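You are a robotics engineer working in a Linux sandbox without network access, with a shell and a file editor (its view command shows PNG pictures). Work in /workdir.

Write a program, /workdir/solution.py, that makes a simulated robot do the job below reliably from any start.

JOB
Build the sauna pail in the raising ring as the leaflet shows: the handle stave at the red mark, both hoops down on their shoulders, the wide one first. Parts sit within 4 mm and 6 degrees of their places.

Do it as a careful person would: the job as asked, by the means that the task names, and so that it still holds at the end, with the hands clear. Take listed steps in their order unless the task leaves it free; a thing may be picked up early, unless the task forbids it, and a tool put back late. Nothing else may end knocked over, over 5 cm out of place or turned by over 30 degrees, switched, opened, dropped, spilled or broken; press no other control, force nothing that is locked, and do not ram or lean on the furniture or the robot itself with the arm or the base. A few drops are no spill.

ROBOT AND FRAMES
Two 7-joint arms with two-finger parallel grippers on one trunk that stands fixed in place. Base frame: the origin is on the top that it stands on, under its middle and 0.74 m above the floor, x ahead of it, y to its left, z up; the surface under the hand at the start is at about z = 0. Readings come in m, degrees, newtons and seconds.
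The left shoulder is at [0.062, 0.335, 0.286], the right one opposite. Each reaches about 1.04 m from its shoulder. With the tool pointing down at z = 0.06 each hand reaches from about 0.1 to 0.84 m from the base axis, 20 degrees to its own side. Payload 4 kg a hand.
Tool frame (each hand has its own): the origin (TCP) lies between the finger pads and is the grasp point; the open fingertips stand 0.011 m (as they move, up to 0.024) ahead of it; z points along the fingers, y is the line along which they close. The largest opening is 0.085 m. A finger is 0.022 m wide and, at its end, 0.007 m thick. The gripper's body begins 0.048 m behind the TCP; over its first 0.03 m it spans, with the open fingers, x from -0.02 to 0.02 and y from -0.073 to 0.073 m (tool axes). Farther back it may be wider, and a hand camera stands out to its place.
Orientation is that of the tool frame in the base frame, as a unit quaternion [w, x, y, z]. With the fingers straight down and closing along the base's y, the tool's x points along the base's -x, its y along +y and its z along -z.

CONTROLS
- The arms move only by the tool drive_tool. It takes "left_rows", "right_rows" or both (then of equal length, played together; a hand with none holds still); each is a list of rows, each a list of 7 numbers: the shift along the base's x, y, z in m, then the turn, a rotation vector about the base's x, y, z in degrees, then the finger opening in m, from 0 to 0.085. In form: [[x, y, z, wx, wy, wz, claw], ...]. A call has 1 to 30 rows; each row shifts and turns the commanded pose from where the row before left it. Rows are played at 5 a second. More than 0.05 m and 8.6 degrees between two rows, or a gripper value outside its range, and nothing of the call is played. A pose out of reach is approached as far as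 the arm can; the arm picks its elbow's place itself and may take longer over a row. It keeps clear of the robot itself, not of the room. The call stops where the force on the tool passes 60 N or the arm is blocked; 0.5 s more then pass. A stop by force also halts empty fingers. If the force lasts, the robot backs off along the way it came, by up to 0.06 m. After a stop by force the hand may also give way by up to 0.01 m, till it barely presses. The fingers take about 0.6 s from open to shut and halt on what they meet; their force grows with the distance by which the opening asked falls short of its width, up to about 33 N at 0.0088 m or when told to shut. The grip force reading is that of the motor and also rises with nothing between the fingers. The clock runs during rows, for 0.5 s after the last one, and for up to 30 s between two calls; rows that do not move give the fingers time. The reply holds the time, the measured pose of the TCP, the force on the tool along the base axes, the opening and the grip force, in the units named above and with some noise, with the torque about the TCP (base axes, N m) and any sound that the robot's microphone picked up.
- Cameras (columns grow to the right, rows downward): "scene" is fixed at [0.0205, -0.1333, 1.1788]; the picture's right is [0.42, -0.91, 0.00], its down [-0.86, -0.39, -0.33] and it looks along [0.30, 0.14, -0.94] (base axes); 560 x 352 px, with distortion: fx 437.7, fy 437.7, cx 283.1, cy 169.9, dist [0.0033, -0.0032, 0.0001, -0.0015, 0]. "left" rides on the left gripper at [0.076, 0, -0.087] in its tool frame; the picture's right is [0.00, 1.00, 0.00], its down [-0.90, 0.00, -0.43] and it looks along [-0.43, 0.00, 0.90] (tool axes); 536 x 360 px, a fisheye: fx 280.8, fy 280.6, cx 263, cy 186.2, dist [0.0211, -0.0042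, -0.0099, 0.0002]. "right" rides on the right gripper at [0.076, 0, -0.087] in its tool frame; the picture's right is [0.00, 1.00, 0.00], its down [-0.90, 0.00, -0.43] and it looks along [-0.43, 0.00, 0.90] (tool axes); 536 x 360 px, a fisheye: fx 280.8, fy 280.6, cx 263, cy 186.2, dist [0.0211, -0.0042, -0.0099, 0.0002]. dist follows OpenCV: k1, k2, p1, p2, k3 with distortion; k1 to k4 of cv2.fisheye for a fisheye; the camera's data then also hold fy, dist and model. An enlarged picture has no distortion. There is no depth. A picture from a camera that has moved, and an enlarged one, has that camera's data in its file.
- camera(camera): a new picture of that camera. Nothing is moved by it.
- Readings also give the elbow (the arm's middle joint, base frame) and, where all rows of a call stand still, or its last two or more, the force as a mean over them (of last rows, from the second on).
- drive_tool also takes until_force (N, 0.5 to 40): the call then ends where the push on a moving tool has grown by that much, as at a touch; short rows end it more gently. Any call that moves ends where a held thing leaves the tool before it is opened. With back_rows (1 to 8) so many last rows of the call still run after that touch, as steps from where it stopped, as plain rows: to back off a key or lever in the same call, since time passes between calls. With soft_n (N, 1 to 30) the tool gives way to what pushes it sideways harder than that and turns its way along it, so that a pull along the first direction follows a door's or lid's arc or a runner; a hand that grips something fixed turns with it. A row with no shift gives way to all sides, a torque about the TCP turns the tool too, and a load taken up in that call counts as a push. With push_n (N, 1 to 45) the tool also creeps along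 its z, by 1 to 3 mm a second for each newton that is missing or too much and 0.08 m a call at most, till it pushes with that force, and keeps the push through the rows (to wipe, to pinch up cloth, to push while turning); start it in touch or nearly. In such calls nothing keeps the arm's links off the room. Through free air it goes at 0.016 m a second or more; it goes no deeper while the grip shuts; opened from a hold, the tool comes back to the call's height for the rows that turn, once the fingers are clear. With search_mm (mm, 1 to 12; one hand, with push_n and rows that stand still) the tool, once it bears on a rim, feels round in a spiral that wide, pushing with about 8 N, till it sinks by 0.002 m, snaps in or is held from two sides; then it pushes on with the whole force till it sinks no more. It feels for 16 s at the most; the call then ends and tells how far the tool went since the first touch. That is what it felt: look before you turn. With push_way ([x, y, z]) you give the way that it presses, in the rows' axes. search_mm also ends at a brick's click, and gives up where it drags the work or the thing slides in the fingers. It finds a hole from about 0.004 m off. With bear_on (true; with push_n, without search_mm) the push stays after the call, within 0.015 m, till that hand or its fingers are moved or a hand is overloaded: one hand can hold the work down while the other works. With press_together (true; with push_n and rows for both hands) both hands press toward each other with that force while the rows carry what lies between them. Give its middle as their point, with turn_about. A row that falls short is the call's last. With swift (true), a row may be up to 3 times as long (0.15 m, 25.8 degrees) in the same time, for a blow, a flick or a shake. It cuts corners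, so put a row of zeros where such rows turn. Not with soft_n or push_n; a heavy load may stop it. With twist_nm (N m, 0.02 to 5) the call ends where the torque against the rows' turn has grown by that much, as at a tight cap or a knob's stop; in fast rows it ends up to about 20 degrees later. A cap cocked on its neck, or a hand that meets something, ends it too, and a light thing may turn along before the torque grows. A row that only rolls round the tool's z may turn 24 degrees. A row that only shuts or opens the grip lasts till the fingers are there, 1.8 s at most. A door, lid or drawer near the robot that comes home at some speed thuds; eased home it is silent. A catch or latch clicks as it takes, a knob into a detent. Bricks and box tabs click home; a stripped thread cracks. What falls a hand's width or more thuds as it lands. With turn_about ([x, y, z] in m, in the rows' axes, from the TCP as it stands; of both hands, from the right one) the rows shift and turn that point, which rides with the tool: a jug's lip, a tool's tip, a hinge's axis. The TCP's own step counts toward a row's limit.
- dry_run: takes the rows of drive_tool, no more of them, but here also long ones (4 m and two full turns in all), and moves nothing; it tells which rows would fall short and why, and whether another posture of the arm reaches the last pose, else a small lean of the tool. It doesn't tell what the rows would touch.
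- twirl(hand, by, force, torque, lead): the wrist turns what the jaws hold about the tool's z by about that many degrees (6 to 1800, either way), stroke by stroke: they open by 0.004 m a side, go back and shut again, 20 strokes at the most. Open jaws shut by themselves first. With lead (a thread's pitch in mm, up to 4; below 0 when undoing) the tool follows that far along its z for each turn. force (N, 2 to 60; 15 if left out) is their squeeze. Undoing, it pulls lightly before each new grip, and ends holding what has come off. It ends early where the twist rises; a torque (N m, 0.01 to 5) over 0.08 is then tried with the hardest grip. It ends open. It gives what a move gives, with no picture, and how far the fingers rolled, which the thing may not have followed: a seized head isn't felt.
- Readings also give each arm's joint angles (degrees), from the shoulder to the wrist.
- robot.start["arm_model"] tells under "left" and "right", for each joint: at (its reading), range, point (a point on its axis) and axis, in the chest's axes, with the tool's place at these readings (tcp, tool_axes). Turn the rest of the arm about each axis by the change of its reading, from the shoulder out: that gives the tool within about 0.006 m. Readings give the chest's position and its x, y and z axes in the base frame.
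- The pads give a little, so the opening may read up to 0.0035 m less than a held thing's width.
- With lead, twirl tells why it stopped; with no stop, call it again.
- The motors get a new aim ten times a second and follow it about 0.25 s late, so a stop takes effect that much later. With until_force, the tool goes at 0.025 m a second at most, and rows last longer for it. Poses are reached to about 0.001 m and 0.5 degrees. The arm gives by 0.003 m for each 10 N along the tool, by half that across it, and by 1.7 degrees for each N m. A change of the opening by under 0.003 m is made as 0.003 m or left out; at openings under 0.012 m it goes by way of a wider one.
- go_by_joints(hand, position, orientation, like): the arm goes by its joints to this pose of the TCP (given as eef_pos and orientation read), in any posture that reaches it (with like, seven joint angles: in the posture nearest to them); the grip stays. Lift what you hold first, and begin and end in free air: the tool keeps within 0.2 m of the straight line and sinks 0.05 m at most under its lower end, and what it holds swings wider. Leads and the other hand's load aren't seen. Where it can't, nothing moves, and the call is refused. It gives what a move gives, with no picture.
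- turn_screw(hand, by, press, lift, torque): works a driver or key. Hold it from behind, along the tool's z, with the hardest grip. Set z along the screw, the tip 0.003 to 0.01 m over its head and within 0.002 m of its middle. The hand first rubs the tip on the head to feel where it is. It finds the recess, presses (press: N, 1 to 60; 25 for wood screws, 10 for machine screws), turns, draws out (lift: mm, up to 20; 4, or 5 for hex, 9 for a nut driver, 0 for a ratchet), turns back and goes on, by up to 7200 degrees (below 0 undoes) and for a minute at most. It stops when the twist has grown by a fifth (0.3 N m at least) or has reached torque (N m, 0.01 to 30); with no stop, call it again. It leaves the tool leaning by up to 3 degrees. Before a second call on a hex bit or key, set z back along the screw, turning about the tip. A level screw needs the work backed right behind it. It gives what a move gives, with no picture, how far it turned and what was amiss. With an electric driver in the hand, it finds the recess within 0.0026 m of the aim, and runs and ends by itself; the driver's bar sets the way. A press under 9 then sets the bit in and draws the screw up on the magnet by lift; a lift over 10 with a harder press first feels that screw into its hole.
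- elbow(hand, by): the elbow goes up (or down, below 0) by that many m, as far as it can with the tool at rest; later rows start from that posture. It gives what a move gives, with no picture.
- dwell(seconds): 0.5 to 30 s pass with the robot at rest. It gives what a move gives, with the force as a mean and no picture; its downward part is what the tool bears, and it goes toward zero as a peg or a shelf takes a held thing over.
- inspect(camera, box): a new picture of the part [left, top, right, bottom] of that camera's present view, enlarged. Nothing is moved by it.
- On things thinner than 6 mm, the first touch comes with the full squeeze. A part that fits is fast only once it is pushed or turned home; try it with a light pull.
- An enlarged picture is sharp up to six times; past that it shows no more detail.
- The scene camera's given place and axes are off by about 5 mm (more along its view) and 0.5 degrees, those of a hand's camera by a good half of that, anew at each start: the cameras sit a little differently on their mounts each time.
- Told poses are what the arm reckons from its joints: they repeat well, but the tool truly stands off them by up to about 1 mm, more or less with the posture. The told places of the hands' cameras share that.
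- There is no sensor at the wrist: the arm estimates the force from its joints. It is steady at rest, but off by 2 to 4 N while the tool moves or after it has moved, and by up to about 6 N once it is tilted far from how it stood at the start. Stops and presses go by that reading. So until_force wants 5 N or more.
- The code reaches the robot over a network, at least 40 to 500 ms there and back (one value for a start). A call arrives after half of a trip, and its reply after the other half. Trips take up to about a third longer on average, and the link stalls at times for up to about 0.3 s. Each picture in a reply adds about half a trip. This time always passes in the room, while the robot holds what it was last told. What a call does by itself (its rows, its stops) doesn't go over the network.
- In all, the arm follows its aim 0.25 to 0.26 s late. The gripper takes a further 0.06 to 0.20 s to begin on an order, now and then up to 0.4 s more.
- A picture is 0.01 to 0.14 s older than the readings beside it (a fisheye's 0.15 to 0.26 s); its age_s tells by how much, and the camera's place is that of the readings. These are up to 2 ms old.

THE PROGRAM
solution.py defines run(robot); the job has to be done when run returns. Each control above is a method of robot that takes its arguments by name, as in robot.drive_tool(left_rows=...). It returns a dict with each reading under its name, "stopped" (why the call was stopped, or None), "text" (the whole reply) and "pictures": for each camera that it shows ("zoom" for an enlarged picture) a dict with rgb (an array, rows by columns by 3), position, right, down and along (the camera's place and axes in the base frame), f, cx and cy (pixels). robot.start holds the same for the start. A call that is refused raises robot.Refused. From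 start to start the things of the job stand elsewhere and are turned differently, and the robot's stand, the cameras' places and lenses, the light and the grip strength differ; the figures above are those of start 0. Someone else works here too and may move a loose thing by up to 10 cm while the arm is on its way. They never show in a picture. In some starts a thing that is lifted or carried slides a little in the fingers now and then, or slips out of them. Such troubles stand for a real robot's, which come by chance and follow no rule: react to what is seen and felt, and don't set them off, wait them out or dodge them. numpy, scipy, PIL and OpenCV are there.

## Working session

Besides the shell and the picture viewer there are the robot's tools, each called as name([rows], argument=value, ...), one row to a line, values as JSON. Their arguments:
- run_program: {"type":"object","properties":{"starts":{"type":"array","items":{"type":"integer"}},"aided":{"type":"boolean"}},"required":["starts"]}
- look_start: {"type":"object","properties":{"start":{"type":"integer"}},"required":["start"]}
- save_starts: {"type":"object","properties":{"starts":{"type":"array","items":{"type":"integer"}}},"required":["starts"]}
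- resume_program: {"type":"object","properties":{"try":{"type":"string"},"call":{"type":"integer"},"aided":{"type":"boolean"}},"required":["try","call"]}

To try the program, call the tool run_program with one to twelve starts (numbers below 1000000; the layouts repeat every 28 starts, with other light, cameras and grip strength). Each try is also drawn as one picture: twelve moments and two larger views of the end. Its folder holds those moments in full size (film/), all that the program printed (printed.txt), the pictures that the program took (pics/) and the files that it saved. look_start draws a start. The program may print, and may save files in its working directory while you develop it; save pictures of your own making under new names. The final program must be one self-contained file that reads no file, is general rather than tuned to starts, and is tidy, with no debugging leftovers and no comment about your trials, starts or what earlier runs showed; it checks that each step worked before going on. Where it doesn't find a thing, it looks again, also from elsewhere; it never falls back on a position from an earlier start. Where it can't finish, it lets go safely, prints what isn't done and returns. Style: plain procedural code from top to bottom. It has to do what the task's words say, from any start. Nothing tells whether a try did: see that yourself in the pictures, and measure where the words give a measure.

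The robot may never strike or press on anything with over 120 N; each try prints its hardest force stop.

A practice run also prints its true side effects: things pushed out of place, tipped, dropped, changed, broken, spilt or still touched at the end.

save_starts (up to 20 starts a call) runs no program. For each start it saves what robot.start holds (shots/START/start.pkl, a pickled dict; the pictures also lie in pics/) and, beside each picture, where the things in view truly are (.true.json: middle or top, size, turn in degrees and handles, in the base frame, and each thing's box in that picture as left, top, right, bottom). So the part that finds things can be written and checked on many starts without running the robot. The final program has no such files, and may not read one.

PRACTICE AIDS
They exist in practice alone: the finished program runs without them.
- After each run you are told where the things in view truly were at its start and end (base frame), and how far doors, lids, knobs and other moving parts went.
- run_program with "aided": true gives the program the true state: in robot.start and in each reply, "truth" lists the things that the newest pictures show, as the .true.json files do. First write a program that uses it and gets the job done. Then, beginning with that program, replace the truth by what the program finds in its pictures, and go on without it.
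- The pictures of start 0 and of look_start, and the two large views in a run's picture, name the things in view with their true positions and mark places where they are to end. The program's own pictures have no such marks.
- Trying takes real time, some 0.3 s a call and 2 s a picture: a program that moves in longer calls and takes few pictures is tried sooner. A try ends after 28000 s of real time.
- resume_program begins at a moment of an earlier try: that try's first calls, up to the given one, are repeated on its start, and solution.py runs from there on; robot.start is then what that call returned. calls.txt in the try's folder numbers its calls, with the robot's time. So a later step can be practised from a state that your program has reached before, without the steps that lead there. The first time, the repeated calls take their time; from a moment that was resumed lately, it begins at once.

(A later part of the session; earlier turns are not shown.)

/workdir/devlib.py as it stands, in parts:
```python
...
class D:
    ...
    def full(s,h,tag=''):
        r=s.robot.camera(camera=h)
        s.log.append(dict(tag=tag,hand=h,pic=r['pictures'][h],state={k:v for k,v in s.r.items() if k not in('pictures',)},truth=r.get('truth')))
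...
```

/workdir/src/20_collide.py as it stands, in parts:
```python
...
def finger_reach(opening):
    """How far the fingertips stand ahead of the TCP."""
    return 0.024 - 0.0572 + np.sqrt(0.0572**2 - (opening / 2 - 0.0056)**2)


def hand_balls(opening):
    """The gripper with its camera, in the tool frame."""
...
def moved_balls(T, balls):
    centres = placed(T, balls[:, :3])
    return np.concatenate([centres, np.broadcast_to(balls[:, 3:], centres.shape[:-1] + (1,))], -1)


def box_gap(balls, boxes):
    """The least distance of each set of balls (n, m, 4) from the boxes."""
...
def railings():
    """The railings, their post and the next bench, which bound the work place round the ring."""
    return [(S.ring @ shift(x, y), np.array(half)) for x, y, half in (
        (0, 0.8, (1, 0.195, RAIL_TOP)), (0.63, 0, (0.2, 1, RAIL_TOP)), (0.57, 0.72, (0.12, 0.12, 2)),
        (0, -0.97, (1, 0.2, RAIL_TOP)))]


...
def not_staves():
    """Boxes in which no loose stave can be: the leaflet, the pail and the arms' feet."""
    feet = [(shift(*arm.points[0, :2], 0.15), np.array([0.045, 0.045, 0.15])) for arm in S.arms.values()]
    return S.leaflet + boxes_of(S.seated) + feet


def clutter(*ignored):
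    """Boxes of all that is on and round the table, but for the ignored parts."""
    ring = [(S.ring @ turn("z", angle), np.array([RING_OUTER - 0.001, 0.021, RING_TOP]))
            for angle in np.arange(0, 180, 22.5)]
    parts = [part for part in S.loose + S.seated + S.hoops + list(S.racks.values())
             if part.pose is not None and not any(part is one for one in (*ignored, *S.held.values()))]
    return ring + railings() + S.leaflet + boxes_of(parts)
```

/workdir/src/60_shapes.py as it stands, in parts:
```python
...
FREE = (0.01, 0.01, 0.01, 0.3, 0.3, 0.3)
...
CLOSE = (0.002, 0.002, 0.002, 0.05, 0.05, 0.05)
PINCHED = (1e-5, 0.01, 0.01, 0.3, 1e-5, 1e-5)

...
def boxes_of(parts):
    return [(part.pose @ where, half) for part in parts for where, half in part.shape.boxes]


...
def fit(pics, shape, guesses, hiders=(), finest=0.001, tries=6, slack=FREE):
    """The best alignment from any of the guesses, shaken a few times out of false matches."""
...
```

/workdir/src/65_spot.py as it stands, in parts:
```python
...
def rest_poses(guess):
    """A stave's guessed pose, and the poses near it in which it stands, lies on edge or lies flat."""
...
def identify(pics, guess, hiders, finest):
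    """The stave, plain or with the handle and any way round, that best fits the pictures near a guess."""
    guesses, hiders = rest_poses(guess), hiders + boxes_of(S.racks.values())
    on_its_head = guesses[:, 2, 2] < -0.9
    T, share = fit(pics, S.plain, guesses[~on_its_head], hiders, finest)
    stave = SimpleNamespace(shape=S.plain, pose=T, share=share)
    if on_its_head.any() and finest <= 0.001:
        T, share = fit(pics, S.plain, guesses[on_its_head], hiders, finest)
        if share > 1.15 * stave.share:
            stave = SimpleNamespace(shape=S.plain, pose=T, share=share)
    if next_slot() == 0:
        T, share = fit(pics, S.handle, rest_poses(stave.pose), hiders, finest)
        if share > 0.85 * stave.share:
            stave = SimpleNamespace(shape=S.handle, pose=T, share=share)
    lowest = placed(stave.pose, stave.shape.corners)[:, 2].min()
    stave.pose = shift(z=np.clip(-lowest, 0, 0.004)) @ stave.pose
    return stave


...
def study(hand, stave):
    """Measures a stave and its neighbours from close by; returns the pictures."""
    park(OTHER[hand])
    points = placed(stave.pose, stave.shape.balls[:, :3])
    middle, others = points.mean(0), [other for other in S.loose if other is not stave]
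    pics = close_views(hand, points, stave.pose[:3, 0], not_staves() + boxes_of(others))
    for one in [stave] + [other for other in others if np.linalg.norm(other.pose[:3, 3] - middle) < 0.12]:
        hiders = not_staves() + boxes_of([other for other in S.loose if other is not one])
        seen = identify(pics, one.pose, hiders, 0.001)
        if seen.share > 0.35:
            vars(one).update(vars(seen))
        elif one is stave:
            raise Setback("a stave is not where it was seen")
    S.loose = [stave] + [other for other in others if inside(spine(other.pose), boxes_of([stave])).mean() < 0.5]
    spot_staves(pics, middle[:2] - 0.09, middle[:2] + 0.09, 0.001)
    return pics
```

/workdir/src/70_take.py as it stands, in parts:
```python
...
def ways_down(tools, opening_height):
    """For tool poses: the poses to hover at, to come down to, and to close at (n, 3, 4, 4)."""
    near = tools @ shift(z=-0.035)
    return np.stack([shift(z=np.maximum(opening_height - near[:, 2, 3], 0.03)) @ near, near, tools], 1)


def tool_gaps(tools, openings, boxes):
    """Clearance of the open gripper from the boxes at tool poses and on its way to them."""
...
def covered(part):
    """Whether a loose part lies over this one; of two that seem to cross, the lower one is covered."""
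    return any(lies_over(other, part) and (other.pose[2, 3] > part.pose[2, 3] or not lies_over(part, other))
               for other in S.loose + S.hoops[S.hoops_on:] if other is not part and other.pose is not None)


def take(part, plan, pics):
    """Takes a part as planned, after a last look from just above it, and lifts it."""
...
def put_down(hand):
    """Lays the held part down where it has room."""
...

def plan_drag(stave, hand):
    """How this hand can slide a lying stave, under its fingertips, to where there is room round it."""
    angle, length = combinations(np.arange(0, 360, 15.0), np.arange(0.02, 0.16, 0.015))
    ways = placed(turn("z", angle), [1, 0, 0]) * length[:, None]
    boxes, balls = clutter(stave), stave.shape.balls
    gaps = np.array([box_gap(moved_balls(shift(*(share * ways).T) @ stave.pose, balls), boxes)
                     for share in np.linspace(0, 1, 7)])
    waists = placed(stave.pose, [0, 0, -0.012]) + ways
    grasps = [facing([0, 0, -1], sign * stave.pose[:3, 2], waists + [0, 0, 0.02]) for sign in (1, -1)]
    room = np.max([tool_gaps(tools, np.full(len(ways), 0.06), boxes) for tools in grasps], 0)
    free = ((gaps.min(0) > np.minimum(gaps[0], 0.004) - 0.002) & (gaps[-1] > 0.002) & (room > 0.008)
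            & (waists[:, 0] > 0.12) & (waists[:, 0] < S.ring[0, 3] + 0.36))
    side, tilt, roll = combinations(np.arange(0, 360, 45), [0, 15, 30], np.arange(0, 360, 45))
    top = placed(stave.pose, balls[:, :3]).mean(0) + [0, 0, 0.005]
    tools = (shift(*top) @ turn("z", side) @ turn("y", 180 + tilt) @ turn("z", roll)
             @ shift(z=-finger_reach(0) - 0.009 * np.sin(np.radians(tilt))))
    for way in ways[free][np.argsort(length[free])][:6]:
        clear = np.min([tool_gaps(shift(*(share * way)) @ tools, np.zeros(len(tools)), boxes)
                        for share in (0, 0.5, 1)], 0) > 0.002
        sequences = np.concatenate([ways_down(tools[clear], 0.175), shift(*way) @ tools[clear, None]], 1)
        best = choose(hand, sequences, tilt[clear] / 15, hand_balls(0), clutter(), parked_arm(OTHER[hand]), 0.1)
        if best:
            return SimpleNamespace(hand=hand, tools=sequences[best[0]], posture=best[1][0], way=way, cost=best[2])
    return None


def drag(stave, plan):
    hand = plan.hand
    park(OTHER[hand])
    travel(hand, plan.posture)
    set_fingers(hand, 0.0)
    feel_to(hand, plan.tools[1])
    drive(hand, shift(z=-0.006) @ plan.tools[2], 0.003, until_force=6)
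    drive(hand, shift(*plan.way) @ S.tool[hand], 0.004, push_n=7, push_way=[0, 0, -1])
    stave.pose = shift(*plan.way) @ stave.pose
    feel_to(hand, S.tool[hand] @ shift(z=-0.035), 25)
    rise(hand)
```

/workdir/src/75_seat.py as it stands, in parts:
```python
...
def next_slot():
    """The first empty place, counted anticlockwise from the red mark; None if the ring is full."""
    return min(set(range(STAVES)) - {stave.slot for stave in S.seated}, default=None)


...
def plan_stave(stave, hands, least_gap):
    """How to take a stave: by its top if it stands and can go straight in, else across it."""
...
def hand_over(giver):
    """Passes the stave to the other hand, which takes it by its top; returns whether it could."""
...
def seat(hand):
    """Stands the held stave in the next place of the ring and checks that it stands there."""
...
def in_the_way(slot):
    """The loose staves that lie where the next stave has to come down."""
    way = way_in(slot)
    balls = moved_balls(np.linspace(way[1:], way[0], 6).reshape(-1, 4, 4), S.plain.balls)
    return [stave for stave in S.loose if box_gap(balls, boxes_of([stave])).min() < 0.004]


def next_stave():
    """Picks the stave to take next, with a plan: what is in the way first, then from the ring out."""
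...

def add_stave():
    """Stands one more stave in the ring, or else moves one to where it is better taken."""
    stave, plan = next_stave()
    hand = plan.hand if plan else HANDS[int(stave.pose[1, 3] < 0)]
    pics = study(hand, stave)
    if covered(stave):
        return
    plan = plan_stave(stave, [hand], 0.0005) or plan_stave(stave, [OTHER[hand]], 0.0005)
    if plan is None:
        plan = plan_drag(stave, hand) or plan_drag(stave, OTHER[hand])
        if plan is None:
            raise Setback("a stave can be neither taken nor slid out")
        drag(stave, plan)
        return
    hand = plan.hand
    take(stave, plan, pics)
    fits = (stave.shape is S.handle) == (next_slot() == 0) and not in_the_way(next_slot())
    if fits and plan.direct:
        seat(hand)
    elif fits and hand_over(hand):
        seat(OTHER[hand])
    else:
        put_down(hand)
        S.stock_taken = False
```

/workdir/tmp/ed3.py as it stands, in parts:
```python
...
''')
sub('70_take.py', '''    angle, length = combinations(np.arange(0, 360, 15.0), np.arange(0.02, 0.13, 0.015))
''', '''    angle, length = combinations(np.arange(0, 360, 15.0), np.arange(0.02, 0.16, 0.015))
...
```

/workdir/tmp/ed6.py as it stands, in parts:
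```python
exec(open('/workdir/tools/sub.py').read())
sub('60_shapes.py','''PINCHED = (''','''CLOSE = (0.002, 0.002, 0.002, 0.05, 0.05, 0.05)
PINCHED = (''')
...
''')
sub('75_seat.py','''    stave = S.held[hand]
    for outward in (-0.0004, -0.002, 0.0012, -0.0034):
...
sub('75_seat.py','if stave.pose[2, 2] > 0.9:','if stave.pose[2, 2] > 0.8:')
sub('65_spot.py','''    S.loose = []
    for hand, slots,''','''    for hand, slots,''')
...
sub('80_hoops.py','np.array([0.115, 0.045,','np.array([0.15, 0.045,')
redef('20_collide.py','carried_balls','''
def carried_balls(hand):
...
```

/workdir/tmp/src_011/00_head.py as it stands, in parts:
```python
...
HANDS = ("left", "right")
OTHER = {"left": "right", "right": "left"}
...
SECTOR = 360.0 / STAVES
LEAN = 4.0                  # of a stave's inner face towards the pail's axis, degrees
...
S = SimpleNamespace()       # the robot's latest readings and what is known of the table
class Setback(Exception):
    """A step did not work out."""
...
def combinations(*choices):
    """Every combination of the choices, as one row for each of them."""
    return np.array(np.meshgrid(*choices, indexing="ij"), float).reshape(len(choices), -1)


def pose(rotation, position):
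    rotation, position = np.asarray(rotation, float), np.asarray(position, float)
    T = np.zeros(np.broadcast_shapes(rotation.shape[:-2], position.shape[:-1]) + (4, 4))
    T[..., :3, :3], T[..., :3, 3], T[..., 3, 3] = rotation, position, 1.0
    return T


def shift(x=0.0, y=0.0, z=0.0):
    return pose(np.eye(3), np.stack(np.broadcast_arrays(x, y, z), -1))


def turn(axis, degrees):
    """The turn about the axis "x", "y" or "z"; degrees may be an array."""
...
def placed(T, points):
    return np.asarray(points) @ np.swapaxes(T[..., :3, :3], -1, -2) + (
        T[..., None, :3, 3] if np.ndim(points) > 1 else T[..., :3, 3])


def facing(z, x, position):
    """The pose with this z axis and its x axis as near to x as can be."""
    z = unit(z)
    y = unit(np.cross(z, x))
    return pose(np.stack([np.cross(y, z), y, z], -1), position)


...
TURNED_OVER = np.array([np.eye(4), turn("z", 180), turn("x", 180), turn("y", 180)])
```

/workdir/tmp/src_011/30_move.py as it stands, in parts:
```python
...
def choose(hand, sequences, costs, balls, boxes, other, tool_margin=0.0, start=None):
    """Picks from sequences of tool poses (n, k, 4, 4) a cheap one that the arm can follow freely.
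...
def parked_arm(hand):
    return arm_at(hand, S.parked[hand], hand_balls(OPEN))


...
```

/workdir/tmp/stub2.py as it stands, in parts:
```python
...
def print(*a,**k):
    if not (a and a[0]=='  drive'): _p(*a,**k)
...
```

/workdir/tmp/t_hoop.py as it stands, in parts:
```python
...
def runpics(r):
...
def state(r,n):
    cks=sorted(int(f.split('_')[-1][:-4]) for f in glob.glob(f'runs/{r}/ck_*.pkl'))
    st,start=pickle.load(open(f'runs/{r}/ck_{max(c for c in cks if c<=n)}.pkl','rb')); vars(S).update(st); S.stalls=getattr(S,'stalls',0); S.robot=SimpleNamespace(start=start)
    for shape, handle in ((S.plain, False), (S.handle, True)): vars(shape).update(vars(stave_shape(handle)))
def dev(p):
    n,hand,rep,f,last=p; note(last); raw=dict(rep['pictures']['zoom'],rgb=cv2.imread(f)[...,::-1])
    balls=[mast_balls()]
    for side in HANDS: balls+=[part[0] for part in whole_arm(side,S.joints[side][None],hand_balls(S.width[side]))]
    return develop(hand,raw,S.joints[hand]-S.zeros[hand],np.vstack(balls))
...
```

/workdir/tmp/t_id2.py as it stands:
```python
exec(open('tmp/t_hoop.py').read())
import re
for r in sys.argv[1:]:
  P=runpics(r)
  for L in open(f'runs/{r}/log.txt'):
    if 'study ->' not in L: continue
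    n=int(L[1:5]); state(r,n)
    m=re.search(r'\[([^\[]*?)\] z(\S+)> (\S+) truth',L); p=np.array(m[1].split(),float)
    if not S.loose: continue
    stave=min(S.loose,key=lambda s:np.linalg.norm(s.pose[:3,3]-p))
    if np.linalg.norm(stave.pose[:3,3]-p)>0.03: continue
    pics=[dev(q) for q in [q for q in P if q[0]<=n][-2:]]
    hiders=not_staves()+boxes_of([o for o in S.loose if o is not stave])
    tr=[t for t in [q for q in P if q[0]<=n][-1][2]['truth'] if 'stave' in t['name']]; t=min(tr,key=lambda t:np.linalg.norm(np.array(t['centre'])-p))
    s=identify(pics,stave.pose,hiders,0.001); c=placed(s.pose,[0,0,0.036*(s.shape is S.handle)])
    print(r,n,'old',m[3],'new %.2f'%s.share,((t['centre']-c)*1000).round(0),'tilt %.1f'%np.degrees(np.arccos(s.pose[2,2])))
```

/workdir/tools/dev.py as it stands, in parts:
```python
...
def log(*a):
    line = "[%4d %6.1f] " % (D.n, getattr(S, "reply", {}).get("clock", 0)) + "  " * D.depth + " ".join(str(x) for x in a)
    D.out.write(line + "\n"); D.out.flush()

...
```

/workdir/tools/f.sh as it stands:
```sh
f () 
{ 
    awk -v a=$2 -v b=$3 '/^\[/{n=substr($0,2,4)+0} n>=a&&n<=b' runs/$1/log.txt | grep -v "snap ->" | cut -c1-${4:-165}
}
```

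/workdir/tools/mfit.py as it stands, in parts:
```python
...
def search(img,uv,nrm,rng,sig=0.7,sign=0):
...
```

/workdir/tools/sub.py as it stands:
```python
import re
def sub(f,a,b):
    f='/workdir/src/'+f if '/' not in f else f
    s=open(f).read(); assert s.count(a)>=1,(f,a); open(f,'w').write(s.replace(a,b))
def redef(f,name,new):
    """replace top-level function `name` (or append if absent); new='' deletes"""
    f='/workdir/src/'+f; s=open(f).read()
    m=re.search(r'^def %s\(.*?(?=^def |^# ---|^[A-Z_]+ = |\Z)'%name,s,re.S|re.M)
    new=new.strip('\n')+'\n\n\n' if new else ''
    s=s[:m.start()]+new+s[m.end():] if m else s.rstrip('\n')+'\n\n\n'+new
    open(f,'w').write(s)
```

```bash
cd /workdir && export OMP_NUM_THREADS=1 && cat > tmp/t_id.py <<'E'
exec(open('tmp/t_hoop.py').read())
cases=[('011_start29',103),('011_start29',346),('011_start31',445),('011_start35',359),('011_start35',397),('011_start66',413),('011_start36',538),('011_start35',433),('011_start35',500)]
import re
for r,n in cases:
    P=runpics(r); state(r,n); L=[l for l in open(f'runs/{r}/log.txt') if l.startswith('[%4d'%n) and 'study ->' in l][0]
    p=np.array(re.search(r'\[([^\[]*?)\] z',L)[1].split(),float)
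    stave=min(S.loose,key=lambda s:np.linalg.norm(s.pose[:3,3]-p))
    pics=[dev(q) for q in [q for q in P if q[0]<=n][-2:]]
    hiders=not_staves()+boxes_of([o for o in S.loose if o is not stave])+boxes_of(S.racks.values())
    g=rest_poses(stave.pose)[-4:]
    out=[]
    for slack in (FREE,(0.0003,0.01,0.01,0.3,0.003,0.01),(0.0001,0.01,0.01,0.3,0.001,0.003)):
        o=[]
        for seed in range(3):
            S.random=np.random.default_rng(seed)
            T,sh=fit(pics,stave.shape,g,hiders,slack=slack,tries=2 if slack is not FREE else 6); T2,sh2=fit(pics,stave.shape,[T],hiders,tries=3)
            o.append('%.2f/%.2f'%(sh,sh2))
        out.append(' '.join(o))
    print(r,n,' | '.join(out))
E
python3 tmp/t_id.py
```

```text
011_start29 103 0.47/0.47 0.47/0.47 0.47/0.47 | 0.52/0.54 0.49/0.54 0.49/0.54 | 0.48/0.54 0.48/0.54 0.48/0.53
011_start29 346 0.70/0.70 0.70/0.70 0.70/0.70 | 0.57/0.70 0.59/0.70 0.59/0.70 | 0.48/0.70 0.48/0.70 0.49/0.70
011_start31 445 0.69/0.69 0.69/0.69 0.69/0.69 | 0.45/0.69 0.46/0.69 0.45/0.69 | 0.42/0.69 0.42/0.69 0.42/0.69
011_start35 359 0.46/0.46 0.46/0.46 0.46/0.46 | 0.58/0.78 0.59/0.78 0.58/0.78 | 0.52/0.78 0.53/0.78 0.52/0.78
011_start35 397 0.77/0.77 0.77/0.77 0.77/0.77 | 0.58/0.77 0.60/0.77 0.58/0.77 | 0.42/0.44 0.42/0.43 0.42/0.43
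011_start66 413 0.40/0.40 0.40/0.40 0.39/0.40 | 0.57/0.73 0.58/0.73 0.57/0.73 | 0.53/0.73 0.53/0.73 0.53/0.73
011_start36 538 0.46/0.47 0.47/0.47 0.46/0.47 | 0.71/0.84 0.72/0.84 0.71/0.84 | 0.62/0.84 0.63/0.84 0.62/0.84
011_start35 433 0.76/0.76 0.76/0.76 0.76/0.76 | 0.61/0.76 0.63/0.76 0.62/0.76 | 0.49/0.76 0.49/0.76 0.49/0.76
011_start35 500 0.67/0.65 0.67/0.65 0.67/0.65 | 0.59/0.66 0.60/0.66 0.62/0.66 | 0.55/0.66 0.55/0.66 0.56/0.66
```

```bash
cd /workdir && export OMP_NUM_THREADS=1 && python3 - <<'E'
exec(open('tools/sub.py').read())
redef('65_spot.py','rest_poses','''
def likely_poses(pics, shape, guess, hiders):
    """Poses near a guess in which a stave may be: any way round, standing, on edge or lying flat."""
    guesses = guess @ TURNED_OVER
    x, z, position = guesses[:, :3, 0], guesses[:, :3, 2], guesses[:, :3, 3]
    if abs(guess[2, 2]) > 0.9:
        return np.vstack([guesses[:1], facing(z * [0, 0, 1], x, position) @ turn("y", -LEAN)])
    if abs(guess[2, 1]) > 0.9:
        on_edge = facing(z, x * [1, 1, 0], position)
        return on_edge @ turn("z", SECTOR / 2 * on_edge[:, 2, 1])
    if guess[2, 3] > 0.02:
        return guesses
    flat = facing(z * [1, 1, 0], x * [0, 0, 1], position * [1, 1, 0] + [0, 0, 0.007])
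    return np.array([fit(pics, shape, flat, hiders, 0.0015, 0, FLAT)[0], *guesses])
''')
sub('65_spot.py','''    guesses, hiders = rest_poses(guess), hiders + boxes_of(S.racks.values())
''','''    hiders = hiders + boxes_of(S.racks.values())
    guesses = likely_poses(pics, S.plain, guess, hiders)
''')
sub('65_spot.py','fit(pics, S.handle, rest_poses(stave.pose), hiders, finest)','fit(pics, S.handle, likely_poses(pics, S.handle, stave.pose, hiders), hiders, finest)')
sub('60_shapes.py','PINCHED =','FLAT = (0.0003, 0.01, 0.01, 0.3, 0.003, 0.01)\nPINCHED =')
E
(python3 tmp/t_id2.py 011_start29 011_start31 011_start35 011_start30 011_start39 > tmp/o1 &  python3 tmp/t_id2.py 011_start33 011_start66 011_start37 011_start36 011_start56 011_start60 > tmp/o2; wait); cat tmp/o1 tmp/o2 | cut -c10- | sed 's/  */ /g' | awk '$6<0.6' | paste - - -;  cat tmp/o1 tmp/o2 | wc -l
```

```text
29 41 old 0.46 new 0.59 [-2. 1. -2.] tilt 90.5	29 74 old 0.52 new 0.52 [-1. 1. -2.] tilt 91.7	29 103 old 0.52 new 0.54 [-2. 1. -2.] tilt 91.1
29 114 old 0.52 new 0.52 [-3. 1. -1.] tilt 90.5	29 161 old 0.58 new 0.56 [-0. 0. -1.] tilt 91.7	29 199 old 0.55 new 0.55 [ 0. -1. -0.] tilt 91.5
29 244 old 0.57 new 0.57 [-1. 2. -0.] tilt 91.1	29 249 old 0.52 new 0.54 [-2. 2. 0.] tilt 4.5	29 292 old 0.50 new 0.54 [-2. 4. -3.] tilt 4.0
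29 319 old 0.43 new 0.44 [-1. -8. -8.] tilt 2.1	29 421 old 0.38 new 0.49 [-1. 0. -0.] tilt 1.7	29 448 old 0.49 new 0.54 [-2. 4. -3.] tilt 4.0
29 645 old 0.58 new 0.54 [ 1. 1. -1.] tilt 90.7	31 150 old 0.38 new 0.48 [ 0. -0. 1.] tilt 2.9	39 119 old 0.52 new 0.57 [-1. 0. 2.] tilt 3.2
66 187 old 0.44 new 0.58 [0. 1. 1.] tilt 1.7	37 200 old 0.60 new 0.59 [-0. -1. 0.] tilt 3.3	60 90 old 0.46 new 0.46 [ 1. -0. 0.] tilt 91.2
60 135 old 0.54 new 0.57 [ 0. -1. 1.] tilt 3.0	60 214 old 0.52 new 0.48 [ 3. -1. -4.] tilt 85.8	60 330 old 0.55 new 0.56 [-0. -1. -0.] tilt 91.0
60 447 old 0.44 new 0.44 [ 22. 14. -13.] tilt 86.4		
148
```

```bash
cd /workdir && . tools/f.sh; f 011_start29 0 135 175 | grep -v "^      <" | grep -v "claw 0.0 {'until\|free_hands\|check_pail"
```

```text
[   0    0.0] find_ring
[  23   75.4]   calibrate [pic,pic,pic,pic]
[  23   75.4]   calibrate -> 0.33 mm [0.2201 0.1899] (0.9s)
[  23   75.4] survey
[  36  128.0]   calibrate [pic,pic,pic,pic]
[  36  128.0]   calibrate -> 0.39 mm [0.2198 0.1895] (1.8s)
[  36  128.0] survey -> 
[  36  128.0] CHECKPOINT seated 0 hoops 0
[  36  128.0] next_stave -> [<handle [0.376 0.217 0.006] z-0.01>,<plan left open 0.056 cost 0.6 >] (5.0s)
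[  36  128.0] study left <handle [0.376 0.217 0.006] z-0.01>
[  41  172.6] study -> <stave [0.376 0.22  0.006] z-0.04> 0.46 truth pail stave [-1. -2.  0.] tilt 87 (mine 93) (3.9s)
[  41  172.6] take <stave [0.376 0.22  0.006] z-0.04> <plan left open 0.059 cost 0.4 > [pic,pic]
[  43  180.3]   drive l [0. 0. 0.] [0. 0. 0.] claw 0.059  F [-0.7, 0.2, 0.2] w 0.0592 
[  45  181.8]   drive l [  -1.1   -1.7 -116.8] [-0.2 -0.   0. ] claw 0.059 {'until_force': 15} F [0.1, 0.4, 0.8] w 0.0592 
[  46  187.9]   drive l [  0.    2.4 -34.2] [ 0.4 -0.2  0.1] claw 0.059 {'until_force': 15} F [0.2, 0.8, 0.5] w 0.0592 
[  47  190.0]   drive l [0. 0. 0.] [0. 0. 0.] claw 0.0  F [-1.4, 0.7, 5.1] w 0.0407 
[  48  198.4] put_down left
[  53  214.8]   drive l [0. 0. 0.] [0. 0. 0.] claw 0.0587  F [-1.0, 1.0, -0.4] w 0.0592 
[  54  216.3]   drive l [ 2.2  0.7 39.9] [0. 0. 0.] claw 0.0587 {'until_force': 20} F [0.0, 1.0, -0.3] w 0.0592 
[  55  218.6]   drive l [ 0.   0.  95.2] [0. 0. 0.] claw 0.0587 {'until_force': 25} F [-0.3, 0.4, -0.1] w 0.0592 
[  55  223.3] survey
[  69  264.5] survey -> 
[  69  264.5] CHECKPOINT seated 0 hoops 0
[  69  264.5] next_stave -> [<handle [0.354 0.648 0.008] z-0.02>,<plan left open 0.056 cost -0.4 >] (2.8s)
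[  69  264.5] study left <handle [0.354 0.648 0.008] z-0.02>
[  74  310.6] study -> <handle [0.354 0.648 0.009] z-0.03> 0.52 truth handle stave [-2. -1. -3.] tilt 95 (mine 92) (4.9s)
[  74  310.6] take <handle [0.354 0.648 0.009] z-0.03> <plan left open 0.056 cost -1.7 > [pic,pic]
[  76  321.5]   drive l [0. 0. 0.] [0. 0. 0.] claw 0.056  F [-1.1, 0.8, 0.1] w 0.0565 
[  78  322.6]   drive l [  -0.1   -0.3 -116. ] [-0.1  0.  -0.2] claw 0.056 {'until_force': 15} F [0.5, 0.4, 1.9] w 0.0561 
[  79  328.7]   drive l [ -0.5  -3.3 -35.6] [ 0.1 -0.1  0.2] claw 0.056 {'until_force': 15} F [-0.3, 0.3, 1.5] w 0.0565 
[  80  331.0]   drive l [0. 0. 0.] [0. 0. 0.] claw 0.0  F [-1.5, 0.9, 5.1] w 0.0372 
[  81  335.2]   !!SETBACK in take the left hand did not lift its part
[  82  335.2]   drive l [0. 0. 0.] [0. 0. 0.] claw 0.0  F [0.5, 0.5, -0.3] w 0.0 
[  83  336.3]   drive l [0. 0. 0.] [0. 0. 0.] claw 0.026  F [0.6, 0.5, -0.3] w 0.026 
[  84  337.8]   drive l [  0.    0.  101.7] [0. 0. 0.] claw 0.026 {'until_force': 25} F [0.0, 0.7, -0.1] w 0.026 
[  84  342.6] survey
[  98  386.0] survey -> 
[  98  386.0] CHECKPOINT seated 0 hoops 0
[  98  386.0] next_stave -> [<handle [0.351 0.647 0.007] z-0.01>,<plan left open 0.048 cost -1.1 >] (2.9s)
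[  98  386.0] study left <handle [0.351 0.647 0.007] z-0.01>
[ 103  431.7] study -> <handle [ 0.351  0.646 -0.002] z-0.01> 0.52 truth handle stave [-1. -0.  7.] tilt 95 (mine 90) (5.9s)
[ 103  431.7] drag <handle [ 0.351  0.646 -0.002] z-0.01> ns
[ 105  441.2]   drive l [0. 0. 0.] [0. 0. 0.] claw 0.0  F [0.3, 0.7, 0.0] w 0.0 
[ 108  450.9]   drive l [20.  0.  0.] [0. 0. 0.] claw 0.0 {'push_n': 7, 'push_way': [0, 0, -1]} F [-2.1, 1.3, 6.7] w 0.0 
[ 110  459.3] CHECKPOINT seated 0 hoops 0
[ 110  459.3] next_stave -> [<handle [ 0.371  0.646 -0.002] z-0.01>,None] (2.6s)
[ 110  459.3] study left <handle [ 0.371  0.646 -0.002] z-0.01>
[ 114  468.0] study -> <handle [0.369 0.646 0.007] z-0.00> 0.52 truth handle stave [-3.  1. -1.] tilt 95 (mine 90) (6.1s)
[ 114  468.0] take <handle [0.369 0.646 0.007] z-0.00> <plan left open 0.057 cost -1.4 > [pic,pic]
[ 116  481.6]   drive l [0. 0. 0.] [0. 0. 0.] claw 0.057  F [0.5, 0.5, 0.5] w 0.0571 
[ 118  483.3]   drive l [   0.9   -0.  -117.2] [-0.2  0.1  0. ] claw 0.057 {'until_force': 15} F [-0.8, -0.1, 0.3] w 0.0571 
[ 119  489.6]   drive l [  0.5  -1.5 -34. ] [ 0.2 -0.1  0. ] claw 0.057 {'until_force': 15} F [0.0, 1.1, 0.9] w 0.0571 
[ 120  491.7]   drive l [0. 0. 0.] [0. 0. 0.] claw 0.0  F [-0.9, 3.0, 3.9] w 0.038 
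[ 121  500.4] hand_over left
[ 121  500.4]   plan_handover -> True (0.3s)
[ 126  514.4]   REFUSED go_by_joints it found no way there; nothing moved
[ 129  520.8]   drive r [0. 0. 0.] [0. 0. 0.] claw 0.036  F [-0.6, -1.1, 0.2] w 0.0363 
[ 132  529.0]   check_grip left [pic,pic] array
[ 132  529.0]   check_grip -> 4.1 mm 5.7 deg truth handle stave [ 2. -1.  0.] tilt 38 (mine 35) (0.1s)
[ 133  529.0]   drive r [ -3.7  24.4 -33.1] [ 0.5  3.2 -4.4] claw 0.036 {'until_force': 15} F [-0.4, -0.5, 1.2] w 0.0363 
[ 134  532.8]   drive r [ -0.6  22.  -32.3] [-0.  -0.3 -0.2] claw 0.036 {'until_force': 10} F [-1.0, 0.7, 1.5] w 0.0363 
[ 135  535.0]   drive r [0. 0. 0.] [0. 0. 0.] claw 0.0  F [-0.9, -0.9, 1.9] w 0.0097 
```

```bash
cd /workdir && export OMP_NUM_THREADS=1 && python3 - <<'E'
exec(open('tools/sub.py').read())
sub('65_spot.py','''    stave.pose = shift(z=np.clip(-lowest, 0, 0.004)) @ stave.pose
    return stave
''','''    if lowest < (0.0 if stave.pose[2, 2] > 0.9 else 0.005):
        stave.pose = shift(z=min(-lowest, 0.004)) @ stave.pose
    return stave


def measure(pics, stave, hiders):
    """The stave as close pictures show it; a lying one that fits poorly is sought along its length."""
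    seen = identify(pics, stave.pose, hiders, 0.001)
    if seen.share > 0.6 or abs(seen.pose[2, 2]) > 0.9:
        return seen
    slid, _ = fit(pics, seen.shape, seen.pose @ shift(z=np.arange(-0.048, 0.05, 0.008)), hiders, tries=0)
    return max(seen, identify(pics, slid, hiders, 0.001), key=lambda one: one.share)
''')
sub('65_spot.py','seen = identify(pics, one.pose, hiders, 0.001)\n        if seen.share > 0.35','seen = measure(pics, one, hiders)\n        if seen.share > 0.35')
redef('20_collide.py','not_staves','''
def feet():
    """Boxes round the feet of the arms and of the mast."""
    spots = [arm.points[0, :2] for arm in S.arms.values()] + [(0.005, 0.0)]
    return [(shift(x, y, 0.1), np.array([0.046, 0.046, 0.1])) for x, y in spots]


def not_staves():
    """Boxes in which no loose stave can be: the leaflet, the pail and the robot's feet."""
    return S.leaflet + boxes_of(S.seated) + feet()
''')
sub('20_collide.py','return ring + railings() + S.leaflet + boxes_of(parts)','return ring + railings() + S.leaflet + feet() + boxes_of(parts)')
redef('70_take.py','plan_drag','''
def ways_out(stave):
    """Shifts along which a lying stave slides freely to where a hand can take it, the best first."""
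    angle, length = combinations(np.arange(0, 360, 7.5), np.arange(0.02, 0.21, 0.015))
    ways = placed(turn("z", angle), [1, 0, 0]) * length[:, None]
    boxes = clutter(stave)
    gaps = np.array([box_gap(moved_balls(shift(*(share * ways).T) @ stave.pose, stave.shape.balls), boxes)
                     for share in np.linspace(0, 1, 9)])
    waists = placed(stave.pose, [0, 0, -0.012]) + ways
    grasps = np.stack([facing([0, 0, -1], sign * stave.pose[:3, 2], waists * [1, 1, 0] + [0, 0, 0.027])
                       for sign in (1, -1)], 1)
    room = tool_gaps(grasps.reshape(-1, 4, 4), np.full(2 * len(ways), 0.06), boxes).reshape(-1, 2)
    free = ((gaps.min(0) > np.minimum(gaps[0], 0.004) - 0.002) & (gaps[-1] > 0.002) & (room.max(1) > 0.008)
            & (waists[:, 0] > 0.12) & (waists[:, 0] < S.ring[0, 3] + 0.36))
    costs = (length + 5 * np.maximum(0, 0.02 - room.max(1)) + np.maximum(0, 0.25 - waists[:, 0])
             - 10 * np.minimum(gaps.mean(0), 0.01) + S.random.normal(0, 0.015 * min(S.stalls, 4), len(ways)))
    return [ways[k] for k in np.flatnonzero(free)[np.argsort(costs[free])][:12]
            if any(choose(hand, ways_down(grasps[k, room[k] > 0.008], 0.175), [0, 0], hand_balls(0.06), boxes,
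                          parked_arm(OTHER[hand]), 0.1) for hand in HANDS)]


def plan_drag(stave, hands):
    """How one of the hands can slide a lying stave out under its fingertips, or None."""
    side, tilt, roll = combinations(np.arange(0, 360, 45), [0, 15, 30], np.arange(0, 360, 45))
    top = placed(stave.pose, stave.shape.balls[:, :3]).mean(0) + [0, 0, 0.005]
    tools = (shift(*top) @ turn("z", side) @ turn("y", 180 + tilt) @ turn("z", roll)
             @ shift(z=-finger_reach(0) - 0.009 * np.sin(np.radians(tilt))))
    for way in ways_out(stave):
        clear = np.min([tool_gaps(shift(*(share * way)) @ tools, np.zeros(len(tools)), clutter(stave))
                        for share in (0, 0.25, 0.5, 0.75, 1)], 0) > 0.002
        sequences = np.concatenate([ways_down(tools[clear], 0.175), shift(*way) @ tools[clear, None]], 1)
        for hand in hands:
            best = choose(hand, sequences, tilt[clear] / 15, hand_balls(0), clutter(), parked_arm(OTHER[hand]), 0.1)
            if best:
                return SimpleNamespace(hand=hand, tools=sequences[best[0]], posture=best[1][0], way=way)
    return None
''')
sub('70_take.py','def drag(stave, plan):\n    hand','def drag(plan):\n    """Presses shut fingers on a lying stave and slides it along the table."""\n    hand')
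sub('70_take.py','''    stave.pose = shift(*plan.way) @ stave.pose
''','')
redef('75_seat.py','add_stave','''
def add_stave():
    """Stands one more stave in the ring, or else moves one to where it is better taken."""
    stave, plan = next_stave()
    hand, shape = plan.hand if plan else HANDS[int(stave.pose[1, 3] < 0)], stave.shape
    pics = study(hand, stave)
    if covered(stave) or stave.shape is not shape:
        return
    plan = plan_stave(stave, [hand], 0.0005) or plan_stave(stave, [OTHER[hand]], 0.0005)
    if plan is None:
        plan = plan_drag(stave, [hand, OTHER[hand]])
        if plan is None:
            raise Setback("a stave can be neither taken nor slid out")
        drag(plan)
        S.stock_taken = False
        return
    hand = plan.hand
    take(stave, plan, pics)
    fits = (stave.shape is S.handle) == (next_slot() == 0) and not in_the_way(next_slot())
    if fits and plan.direct:
        seat(hand)
    elif fits and hand_over(hand):
        seat(OTHER[hand])
    else:
        put_down(hand)
        S.stock_taken = False
''')
E
ls runs/011_start41/ck_*; tools/ev.sh 011_start41 490 570
cat > tmp/t_dr.py <<'E'
exec(open('tmp/t_hoop.py').read())
for n in (503,550):
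    state('011_start41',n); S.begun=len(S.seated)
    s=S.loose[0]; print(s.pose[:3,3],s.pose[:3,2],[r.pose[:2,3] for r in S.racks.values()],[h.pose[:2,3] for h in S.hoops])
    for h in HANDS:
        t0=time.time(); p=plan_stave(s,[h],0.0005); print(h,p and p.cost,time.time()-t0)
    t0=time.time(); print(np.array(ways_out(s))); p=plan_drag(s,HANDS); print(p and (p.hand,p.way,p.tools[2][:3,2]),time.time()-t0)
E
python3 tmp/t_dr.py
```

```text
runs/011_start41/ck_116.pkl
runs/011_start41/ck_142.pkl
runs/011_start41/ck_179.pkl
runs/011_start41/ck_204.pkl
runs/011_start41/ck_241.pkl
runs/011_start41/ck_286.pkl
runs/011_start41/ck_324.pkl
runs/011_start41/ck_367.pkl
runs/011_start41/ck_38.pkl
runs/011_start41/ck_422.pkl
runs/011_start41/ck_461.pkl
runs/011_start41/ck_501.pkl
runs/011_start41/ck_515.pkl
runs/011_start41/ck_549.pkl
runs/011_start41/ck_562.pkl
runs/011_start41/ck_594.pkl
runs/011_start41/ck_608.pkl
runs/011_start41/ck_641.pkl
runs/011_start41/ck_655.pkl
runs/011_start41/ck_666.pkl
runs/011_start41/ck_698.pkl
runs/011_start41/ck_712.pkl
runs/011_start41/ck_723.pkl
runs/011_start41/ck_734.pkl
runs/011_start41/ck_75.pkl
runs/011_start41/ck_766.pkl
runs/011_start41/ck_779.pkl
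runs/011_start41/ck_811.pkl
[ 507 1613.6] study -> <stave [0.208 0.317 0.007] z-0.02> 0.79 truth pail stave [-0. -0. -1.] tilt 87 (mine 91) (1.8s)
[ 507 1613.6] drag <stave [0.208 0.317 0.007] z-0.02> ns
[ 519 1665.9] study -> <stave [0.16 0.317 0.006] z-0.01> 0.53 truth pail stave [ 6. 1. -0.] tilt 87 (mine 91) (2.1s)
[ 554 1821.6] study -> <stave [0.166 0.317 0.007] z-0.02> 0.82 truth pail stave [ 0. 1. -1.] tilt 87 (mine 91) (2.2s)
[ 554 1821.6] drag <stave [0.166 0.317 0.007] z-0.02> ns
[ 566 1873.9] study -> <stave [0.158 0.316 0.006] z-0.01> 0.52 truth pail stave [ 8. 2. -0.] tilt 87 (mine 90) (2.3s)
[0.2074 0.3164 0.0067] [ 0.9914  0.1296 -0.0157] [array([0.2369, 0.4799]), array([ 0.234, -0.101])] [array([0.3738, 0.537 ]), array([ 0.3788, -0.1105])]
left None 0.6422312259674072
right None 0.5807557106018066
[]
None 0.6965007781982422
[0.1648 0.3183 0.0075] [ 0.9935  0.1099 -0.0279] [array([0.2369, 0.4799]), array([ 0.234, -0.101])] [array([0.3742, 0.5384]), array([ 0.3789, -0.1112])]
left None 0.7576797008514404
right None 0.8643009662628174
[[0.185 0.    0.   ]
 [0.2   0.    0.   ]
 [0.155 0.    0.   ]
 [0.17  0.    0.   ]
 [0.14  0.    0.   ]]
('left', array([0.185, 0.   , 0.   ]), array([-0.5  ,  0.   , -0.866])) 1.428083896636963
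```

```bash
cd /workdir && export OMP_NUM_THREADS=1 && python3 - <<'E'
exec(open('tools/sub.py').read())
sub('70_take.py','''    free = ((gaps.min(0) > np.minimum(gaps[0], 0.004) - 0.002) & (gaps[-1] > 0.002) & (room.max(1) > 0.008)
            & (waists[:, 0] > 0.12) & (waists[:, 0] < S.ring[0, 3] + 0.36))
    costs = (length + 5 * np.maximum(0, 0.02 - room.max(1)) + np.maximum(0, 0.25 - waists[:, 0])
             - 10 * np.minimum(gaps.mean(0), 0.01) + S.random.normal(0, 0.015 * min(S.stalls, 4), len(ways)))
''','''    brush = np.maximum(0, np.minimum(gaps[0], 0.004) - gaps.min(0))
    free = ((brush < 0.007) & (gaps[-1] > 0.002) & (room.max(1) > 0.008)
            & (waists[:, 0] > 0.12) & (waists[:, 0] < S.ring[0, 3] + 0.36))
    costs = (length + 50 * brush + 5 * np.maximum(0, 0.02 - room.max(1)) + np.maximum(0, 0.25 - waists[:, 0])
             + S.random.normal(0, 0.015 * min(S.stalls, 4), len(ways)))
''')
sub('70_take.py','slides freely to where','slides to where')
E
python3 tmp/t_dr.py;  . tools/f.sh; f 011_start41 501 516
```

```text
[0.2074 0.3164 0.0067] [ 0.9914  0.1296 -0.0157] [array([0.2369, 0.4799]), array([ 0.234, -0.101])] [array([0.3738, 0.537 ]), array([ 0.3788, -0.1105])]
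left None 0.6418790817260742
right None 0.579777717590332
[[0.1239 0.0163 0.    ]
 [0.1388 0.0183 0.    ]
 [0.1537 0.0202 0.    ]
 [0.125  0.     0.    ]
 [0.11   0.     0.    ]
 [0.14   0.     0.    ]
 [0.1685 0.0222 0.    ]
 [0.155  0.     0.    ]
 [0.17   0.     0.    ]]
('left', array([0.1239, 0.0163, 0.    ]), array([-0.3536, -0.3536, -0.866 ])) 1.7199726104736328
[0.1648 0.3183 0.0075] [ 0.9935  0.1099 -0.0279] [array([0.2369, 0.4799]), array([ 0.234, -0.101])] [array([0.3742, 0.5384]), array([ 0.3789, -0.1112])]
left None 0.7720229625701904
right None 0.8403222560882568
[[0.155 0.    0.   ]
 [0.17  0.    0.   ]
 [0.185 0.    0.   ]
 [0.14  0.    0.   ]
 [0.2   0.    0.   ]]
('left', array([0.155, 0.   , 0.   ]), array([-0.3536, -0.3536, -0.866 ])) 1.3629999160766602
[ 501 1590.8]   stands <stave [0.247 0.129 0.07 ] z1.00> [pic,pic]
[ 501 1590.8]     stands 9 0.64 [ 0.9  0.4 -0.7 -0.3  0.2  0.2]
[ 501 1590.8]   stands -> True truth pail stave [1. 0. 1.] tilt 0 (mine 4) (0.0s)
[ 501 1590.8] CHECKPOINT seated 10 hoops 0
[ 501 1590.8] next_stave -> [<stave [0.207 0.316 0.007] z-0.02>,None] (2.9s)
[ 501 1590.8] study left <stave [0.207 0.316 0.007] z-0.02>
[ 507 1613.6] study -> <stave [0.208 0.317 0.007] z-0.02> 0.79 truth pail stave [-0. -0. -1.] tilt 87 (mine 91) (1.8s)
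[ 507 1613.6] drag <stave [0.208 0.317 0.007] z-0.02> ns
[ 510 1629.0]   drive l [0. 0. 0.] [0. 0. 0.] claw 0.0  F [2.0, -2.1, -2.0] w 0.0 
[ 511 1630.8]   drive l [   0.1    0.5 -108.4] [ 0.1 -0.1  0.2] claw 0.0 {'until_force': 15} F [0.2, -0.6, -2.4] w 0.0 
[ 512 1636.0]   drive l [-17.4   0.1 -37.2] [-0.2 -0.  -0.3] claw 0.0 {'until_force': 6} F [1.8, -2.6, -0.6] w 0.0 stopped in row 13 (left hand): the force on the to
[ 513 1639.3]   drive l [-65.   0.   0.] [0. 0. 0.] claw 0.0 {'push_n': 7, 'push_way': [0, 0, -1]} F [6.2, 0.2, 5.7] w 0.0 
[ 514 1643.5]   drive l [17.2 -0.1 30.5] [0. 0. 0.] claw 0.0 {'until_force': 25} F [-0.7, -1.9, -3.0] w 0.0 
[ 515 1645.6]   drive l [ 0.   0.  98.5] [0. 0. 0.] claw 0.0 {'until_force': 25} F [0.3, -1.3, -3.2] w 0.0 
[ 515 1650.4] CHECKPOINT seated 10 hoops 0
[ 515 1650.4] next_stave -> [<stave [0.143 0.317 0.007] z-0.02>,None] (9.5s)
[ 515 1650.4] study left <stave [0.143 0.317 0.007] z-0.02>
```

```bash
cd /workdir && for s in 33 35 66; do echo == $s; grep -B7 "does not hold" runs/011_start$s/log.txt | grep -v "snap" | cut -c1-170; done; for s in 31 35 36 37 66; do echo == $s; grep -B12 "did not lift" runs/011_start$s/log.txt | grep "study ->\|take <\|claw 0.0 \|SETB" | cut -c1-150; done
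```

```text
== 33
[ 482 1528.8]     drive l [  0.9  -0.9 -35.5] [-0.2  0.1 -0. ] claw 0.026 {'until_force': 15} F [1.0, 0.4, 1.0] w 0.0255 
[ 483 1531.2]     drive l [0. 0. 0.] [0. 0. 0.] claw 0.0  F [0.1, 0.3, 1.1] w 0.0029 
[ 484 1532.7]     drive l [  0.    0.  142.2] [0. 0. 0.] claw 0.0 {'until_force': 25} F [1.3, 0.4, -1.5] w 0.0035 
[ 484 1539.2] slip_over left
[ 489 1551.5]   check_grip left [pic,pic] array
[ 489 1551.5]     !!SETBACK in check_grip the left hand does not hold its part as it should
--
[ 533 1766.8]     drive r [  0.    0.  141.4] [0. 0. 0.] claw 0.0 {'until_force': 25} F [1.0, 0.6, -3.0] w 0.0043 
[ 533 1773.3] slip_over right
[ 542 1807.4]   check_grip right [pic,pic,pic,pic] array
[ 542 1807.4]     !!SETBACK in check_grip the right hand does not hold its part as it should
== 35
[ 591 1814.4]     drive l [ -1.    0.1 -34.9] [ 0.  -0.1 -0.3] claw 0.026 {'until_force': 15} F [-0.2, 0.1, -0.2] w 0.0265 
[ 592 1816.4]     drive l [0. 0. 0.] [0. 0. 0.] claw 0.0  F [-0.1, -0.3, -0.9] w 0.0037 
[ 593 1817.8]     drive l [  0.    0.  142.4] [0. 0. 0.] claw 0.0 {'until_force': 25} F [0.2, 0.3, -2.9] w 0.0037 
[ 593 1824.2] slip_over left
[ 598 1834.8]   check_grip left [pic,pic] array
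[ 598 1834.8]     !!SETBACK in check_grip the left hand does not hold its part as it should
== 66
[ 446 1280.7]   REFUSED go_by_joints it found no way there; nothing moved
[ 455 1303.4]   check_grip left [pic,pic,pic,pic] array
[ 455 1303.4]     !!SETBACK in check_grip the left hand does not hold its part as it should
== 31
[ 410 1240.4] study -> <stave [ 0.15  -0.342  0.007] z-0.02> 0.69 truth pail stave [ 1. -1. -0.] tilt 95 (mine 91) (1.8s)
[ 410 1240.4] take <stave [ 0.15  -0.342  0.007] z-0.02> <plan right open 0.061 cost 4.3 > [pic,pic]
[ 416 1256.9]   drive r [0. 0. 0.] [0. 0. 0.] claw 0.0  F [-0.7, 0.9, 0.8] w 0.0416 
[ 417 1258.9]   drive r [  0.    0.  140.8] [0. 0. 0.] claw 0.0 {'until_force': 25} F [-0.3, 0.6, -0.5] w 0.0032 stopped in row 11 (right hand): the h
[ 417 1261.5]   !!SETBACK in take the right hand did not lift its part
== 35
[ 359 1052.0] study -> <stave [0.262 0.273 0.012] z-0.02> 0.46 truth pail stave [ 0. -0. -5.] tilt 95 (mine 91) (1.5s)
[ 359 1052.0] take <stave [0.262 0.273 0.012] z-0.02> <plan right open 0.059 cost 3.1 > [pic,pic]
[ 366 1068.2]   drive r [0. 0. 0.] [0. 0. 0.] claw 0.0  F [-1.0, -1.3, 2.0] w 0.0 
[ 367 1069.8]   drive r [  0.    0.  143.3] [0. 0. 0.] claw 0.0 {'until_force': 25} F [0.2, -1.4, -1.7] w 0.0 
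[ 367 1076.2]   !!SETBACK in take the right hand did not lift its part
[ 397 1192.2] study -> <stave [ 0.264 -0.383  0.015] z0.05> 0.36 truth pail stave [ 1.  1. -8.] tilt 95 (mine 87) (2.3s)
[ 397 1192.2] take <stave [ 0.264 -0.383  0.015] z0.05> <plan left open 0.060 cost 4.9 > [pic,pic]
[ 406 1216.7]   drive l [0. 0. 0.] [0. 0. 0.] claw 0.0  F [-2.4, 1.5, 0.3] w 0.0 
[ 407 1218.3]   drive l [  0.   0. 145.] [0. 0. 0.] claw 0.0 {'until_force': 25} F [1.3, 0.8, -3.1] w 0.0 
[ 407 1225.5]   !!SETBACK in take the left hand did not lift its part
== 36
[ 225  743.6] study -> <stave [ 0.205 -0.269  0.017] z0.07> 0.80 truth pail stave [-2. -0. -0.] tilt 82 (mine 86) (2.3s)
[ 225  743.6] take <stave [ 0.205 -0.269  0.017] z0.07> <plan left open 0.059 cost 2.5 > [pic,pic]
[ 231  761.5]   drive l [0. 0. 0.] [0. 0. 0.] claw 0.0  F [-0.7, 0.4, 0.7] w 0.0408 
[ 232  763.0]   drive l [  0.    0.  133.9] [0. 0. 0.] claw 0.0 {'until_force': 25} F [0.3, 1.8, -1.2] w 0.0 stopped in row 10 (left hand): the held t
[ 232  765.4]   !!SETBACK in take the left hand did not lift its part
== 37
[ 438 1294.5]   take <part [0.537 0.301 0.01 ] z1.00> <plan left open 0.026 cost -0.5 > [pic,pic]
[ 444 1307.1]     drive l [0. 0. 0.] [0. 0. 0.] claw 0.0  F [0.9, -0.7, 2.8] w 0.004 
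[ 445 1308.5]     drive l [  0.   0. 142.] [0. 0. 0.] claw 0.0 {'until_force': 25} F [0.2, 0.6, -0.7] w 0.0 stopped in row 25 (left hand): the held th
[ 445 1313.9]     !!SETBACK in take the left hand did not lift its part
== 66
[ 533 1606.0]   take <part [0.51  0.363 0.011] z1.00> <plan left open 0.026 cost -0.8 > [pic,pic]
[ 539 1618.0]     drive l [0. 0. 0.] [0. 0. 0.] claw 0.0  F [1.8, -0.3, 0.1] w 0.0 
[ 540 1619.4]     drive l [  0.    0.  141.7] [0. 0. 0.] claw 0.0 {'until_force': 25} F [1.7, -0.9, -1.6] w 0.0 
[ 540 1625.9]     !!SETBACK in take the left hand did not lift its part
```

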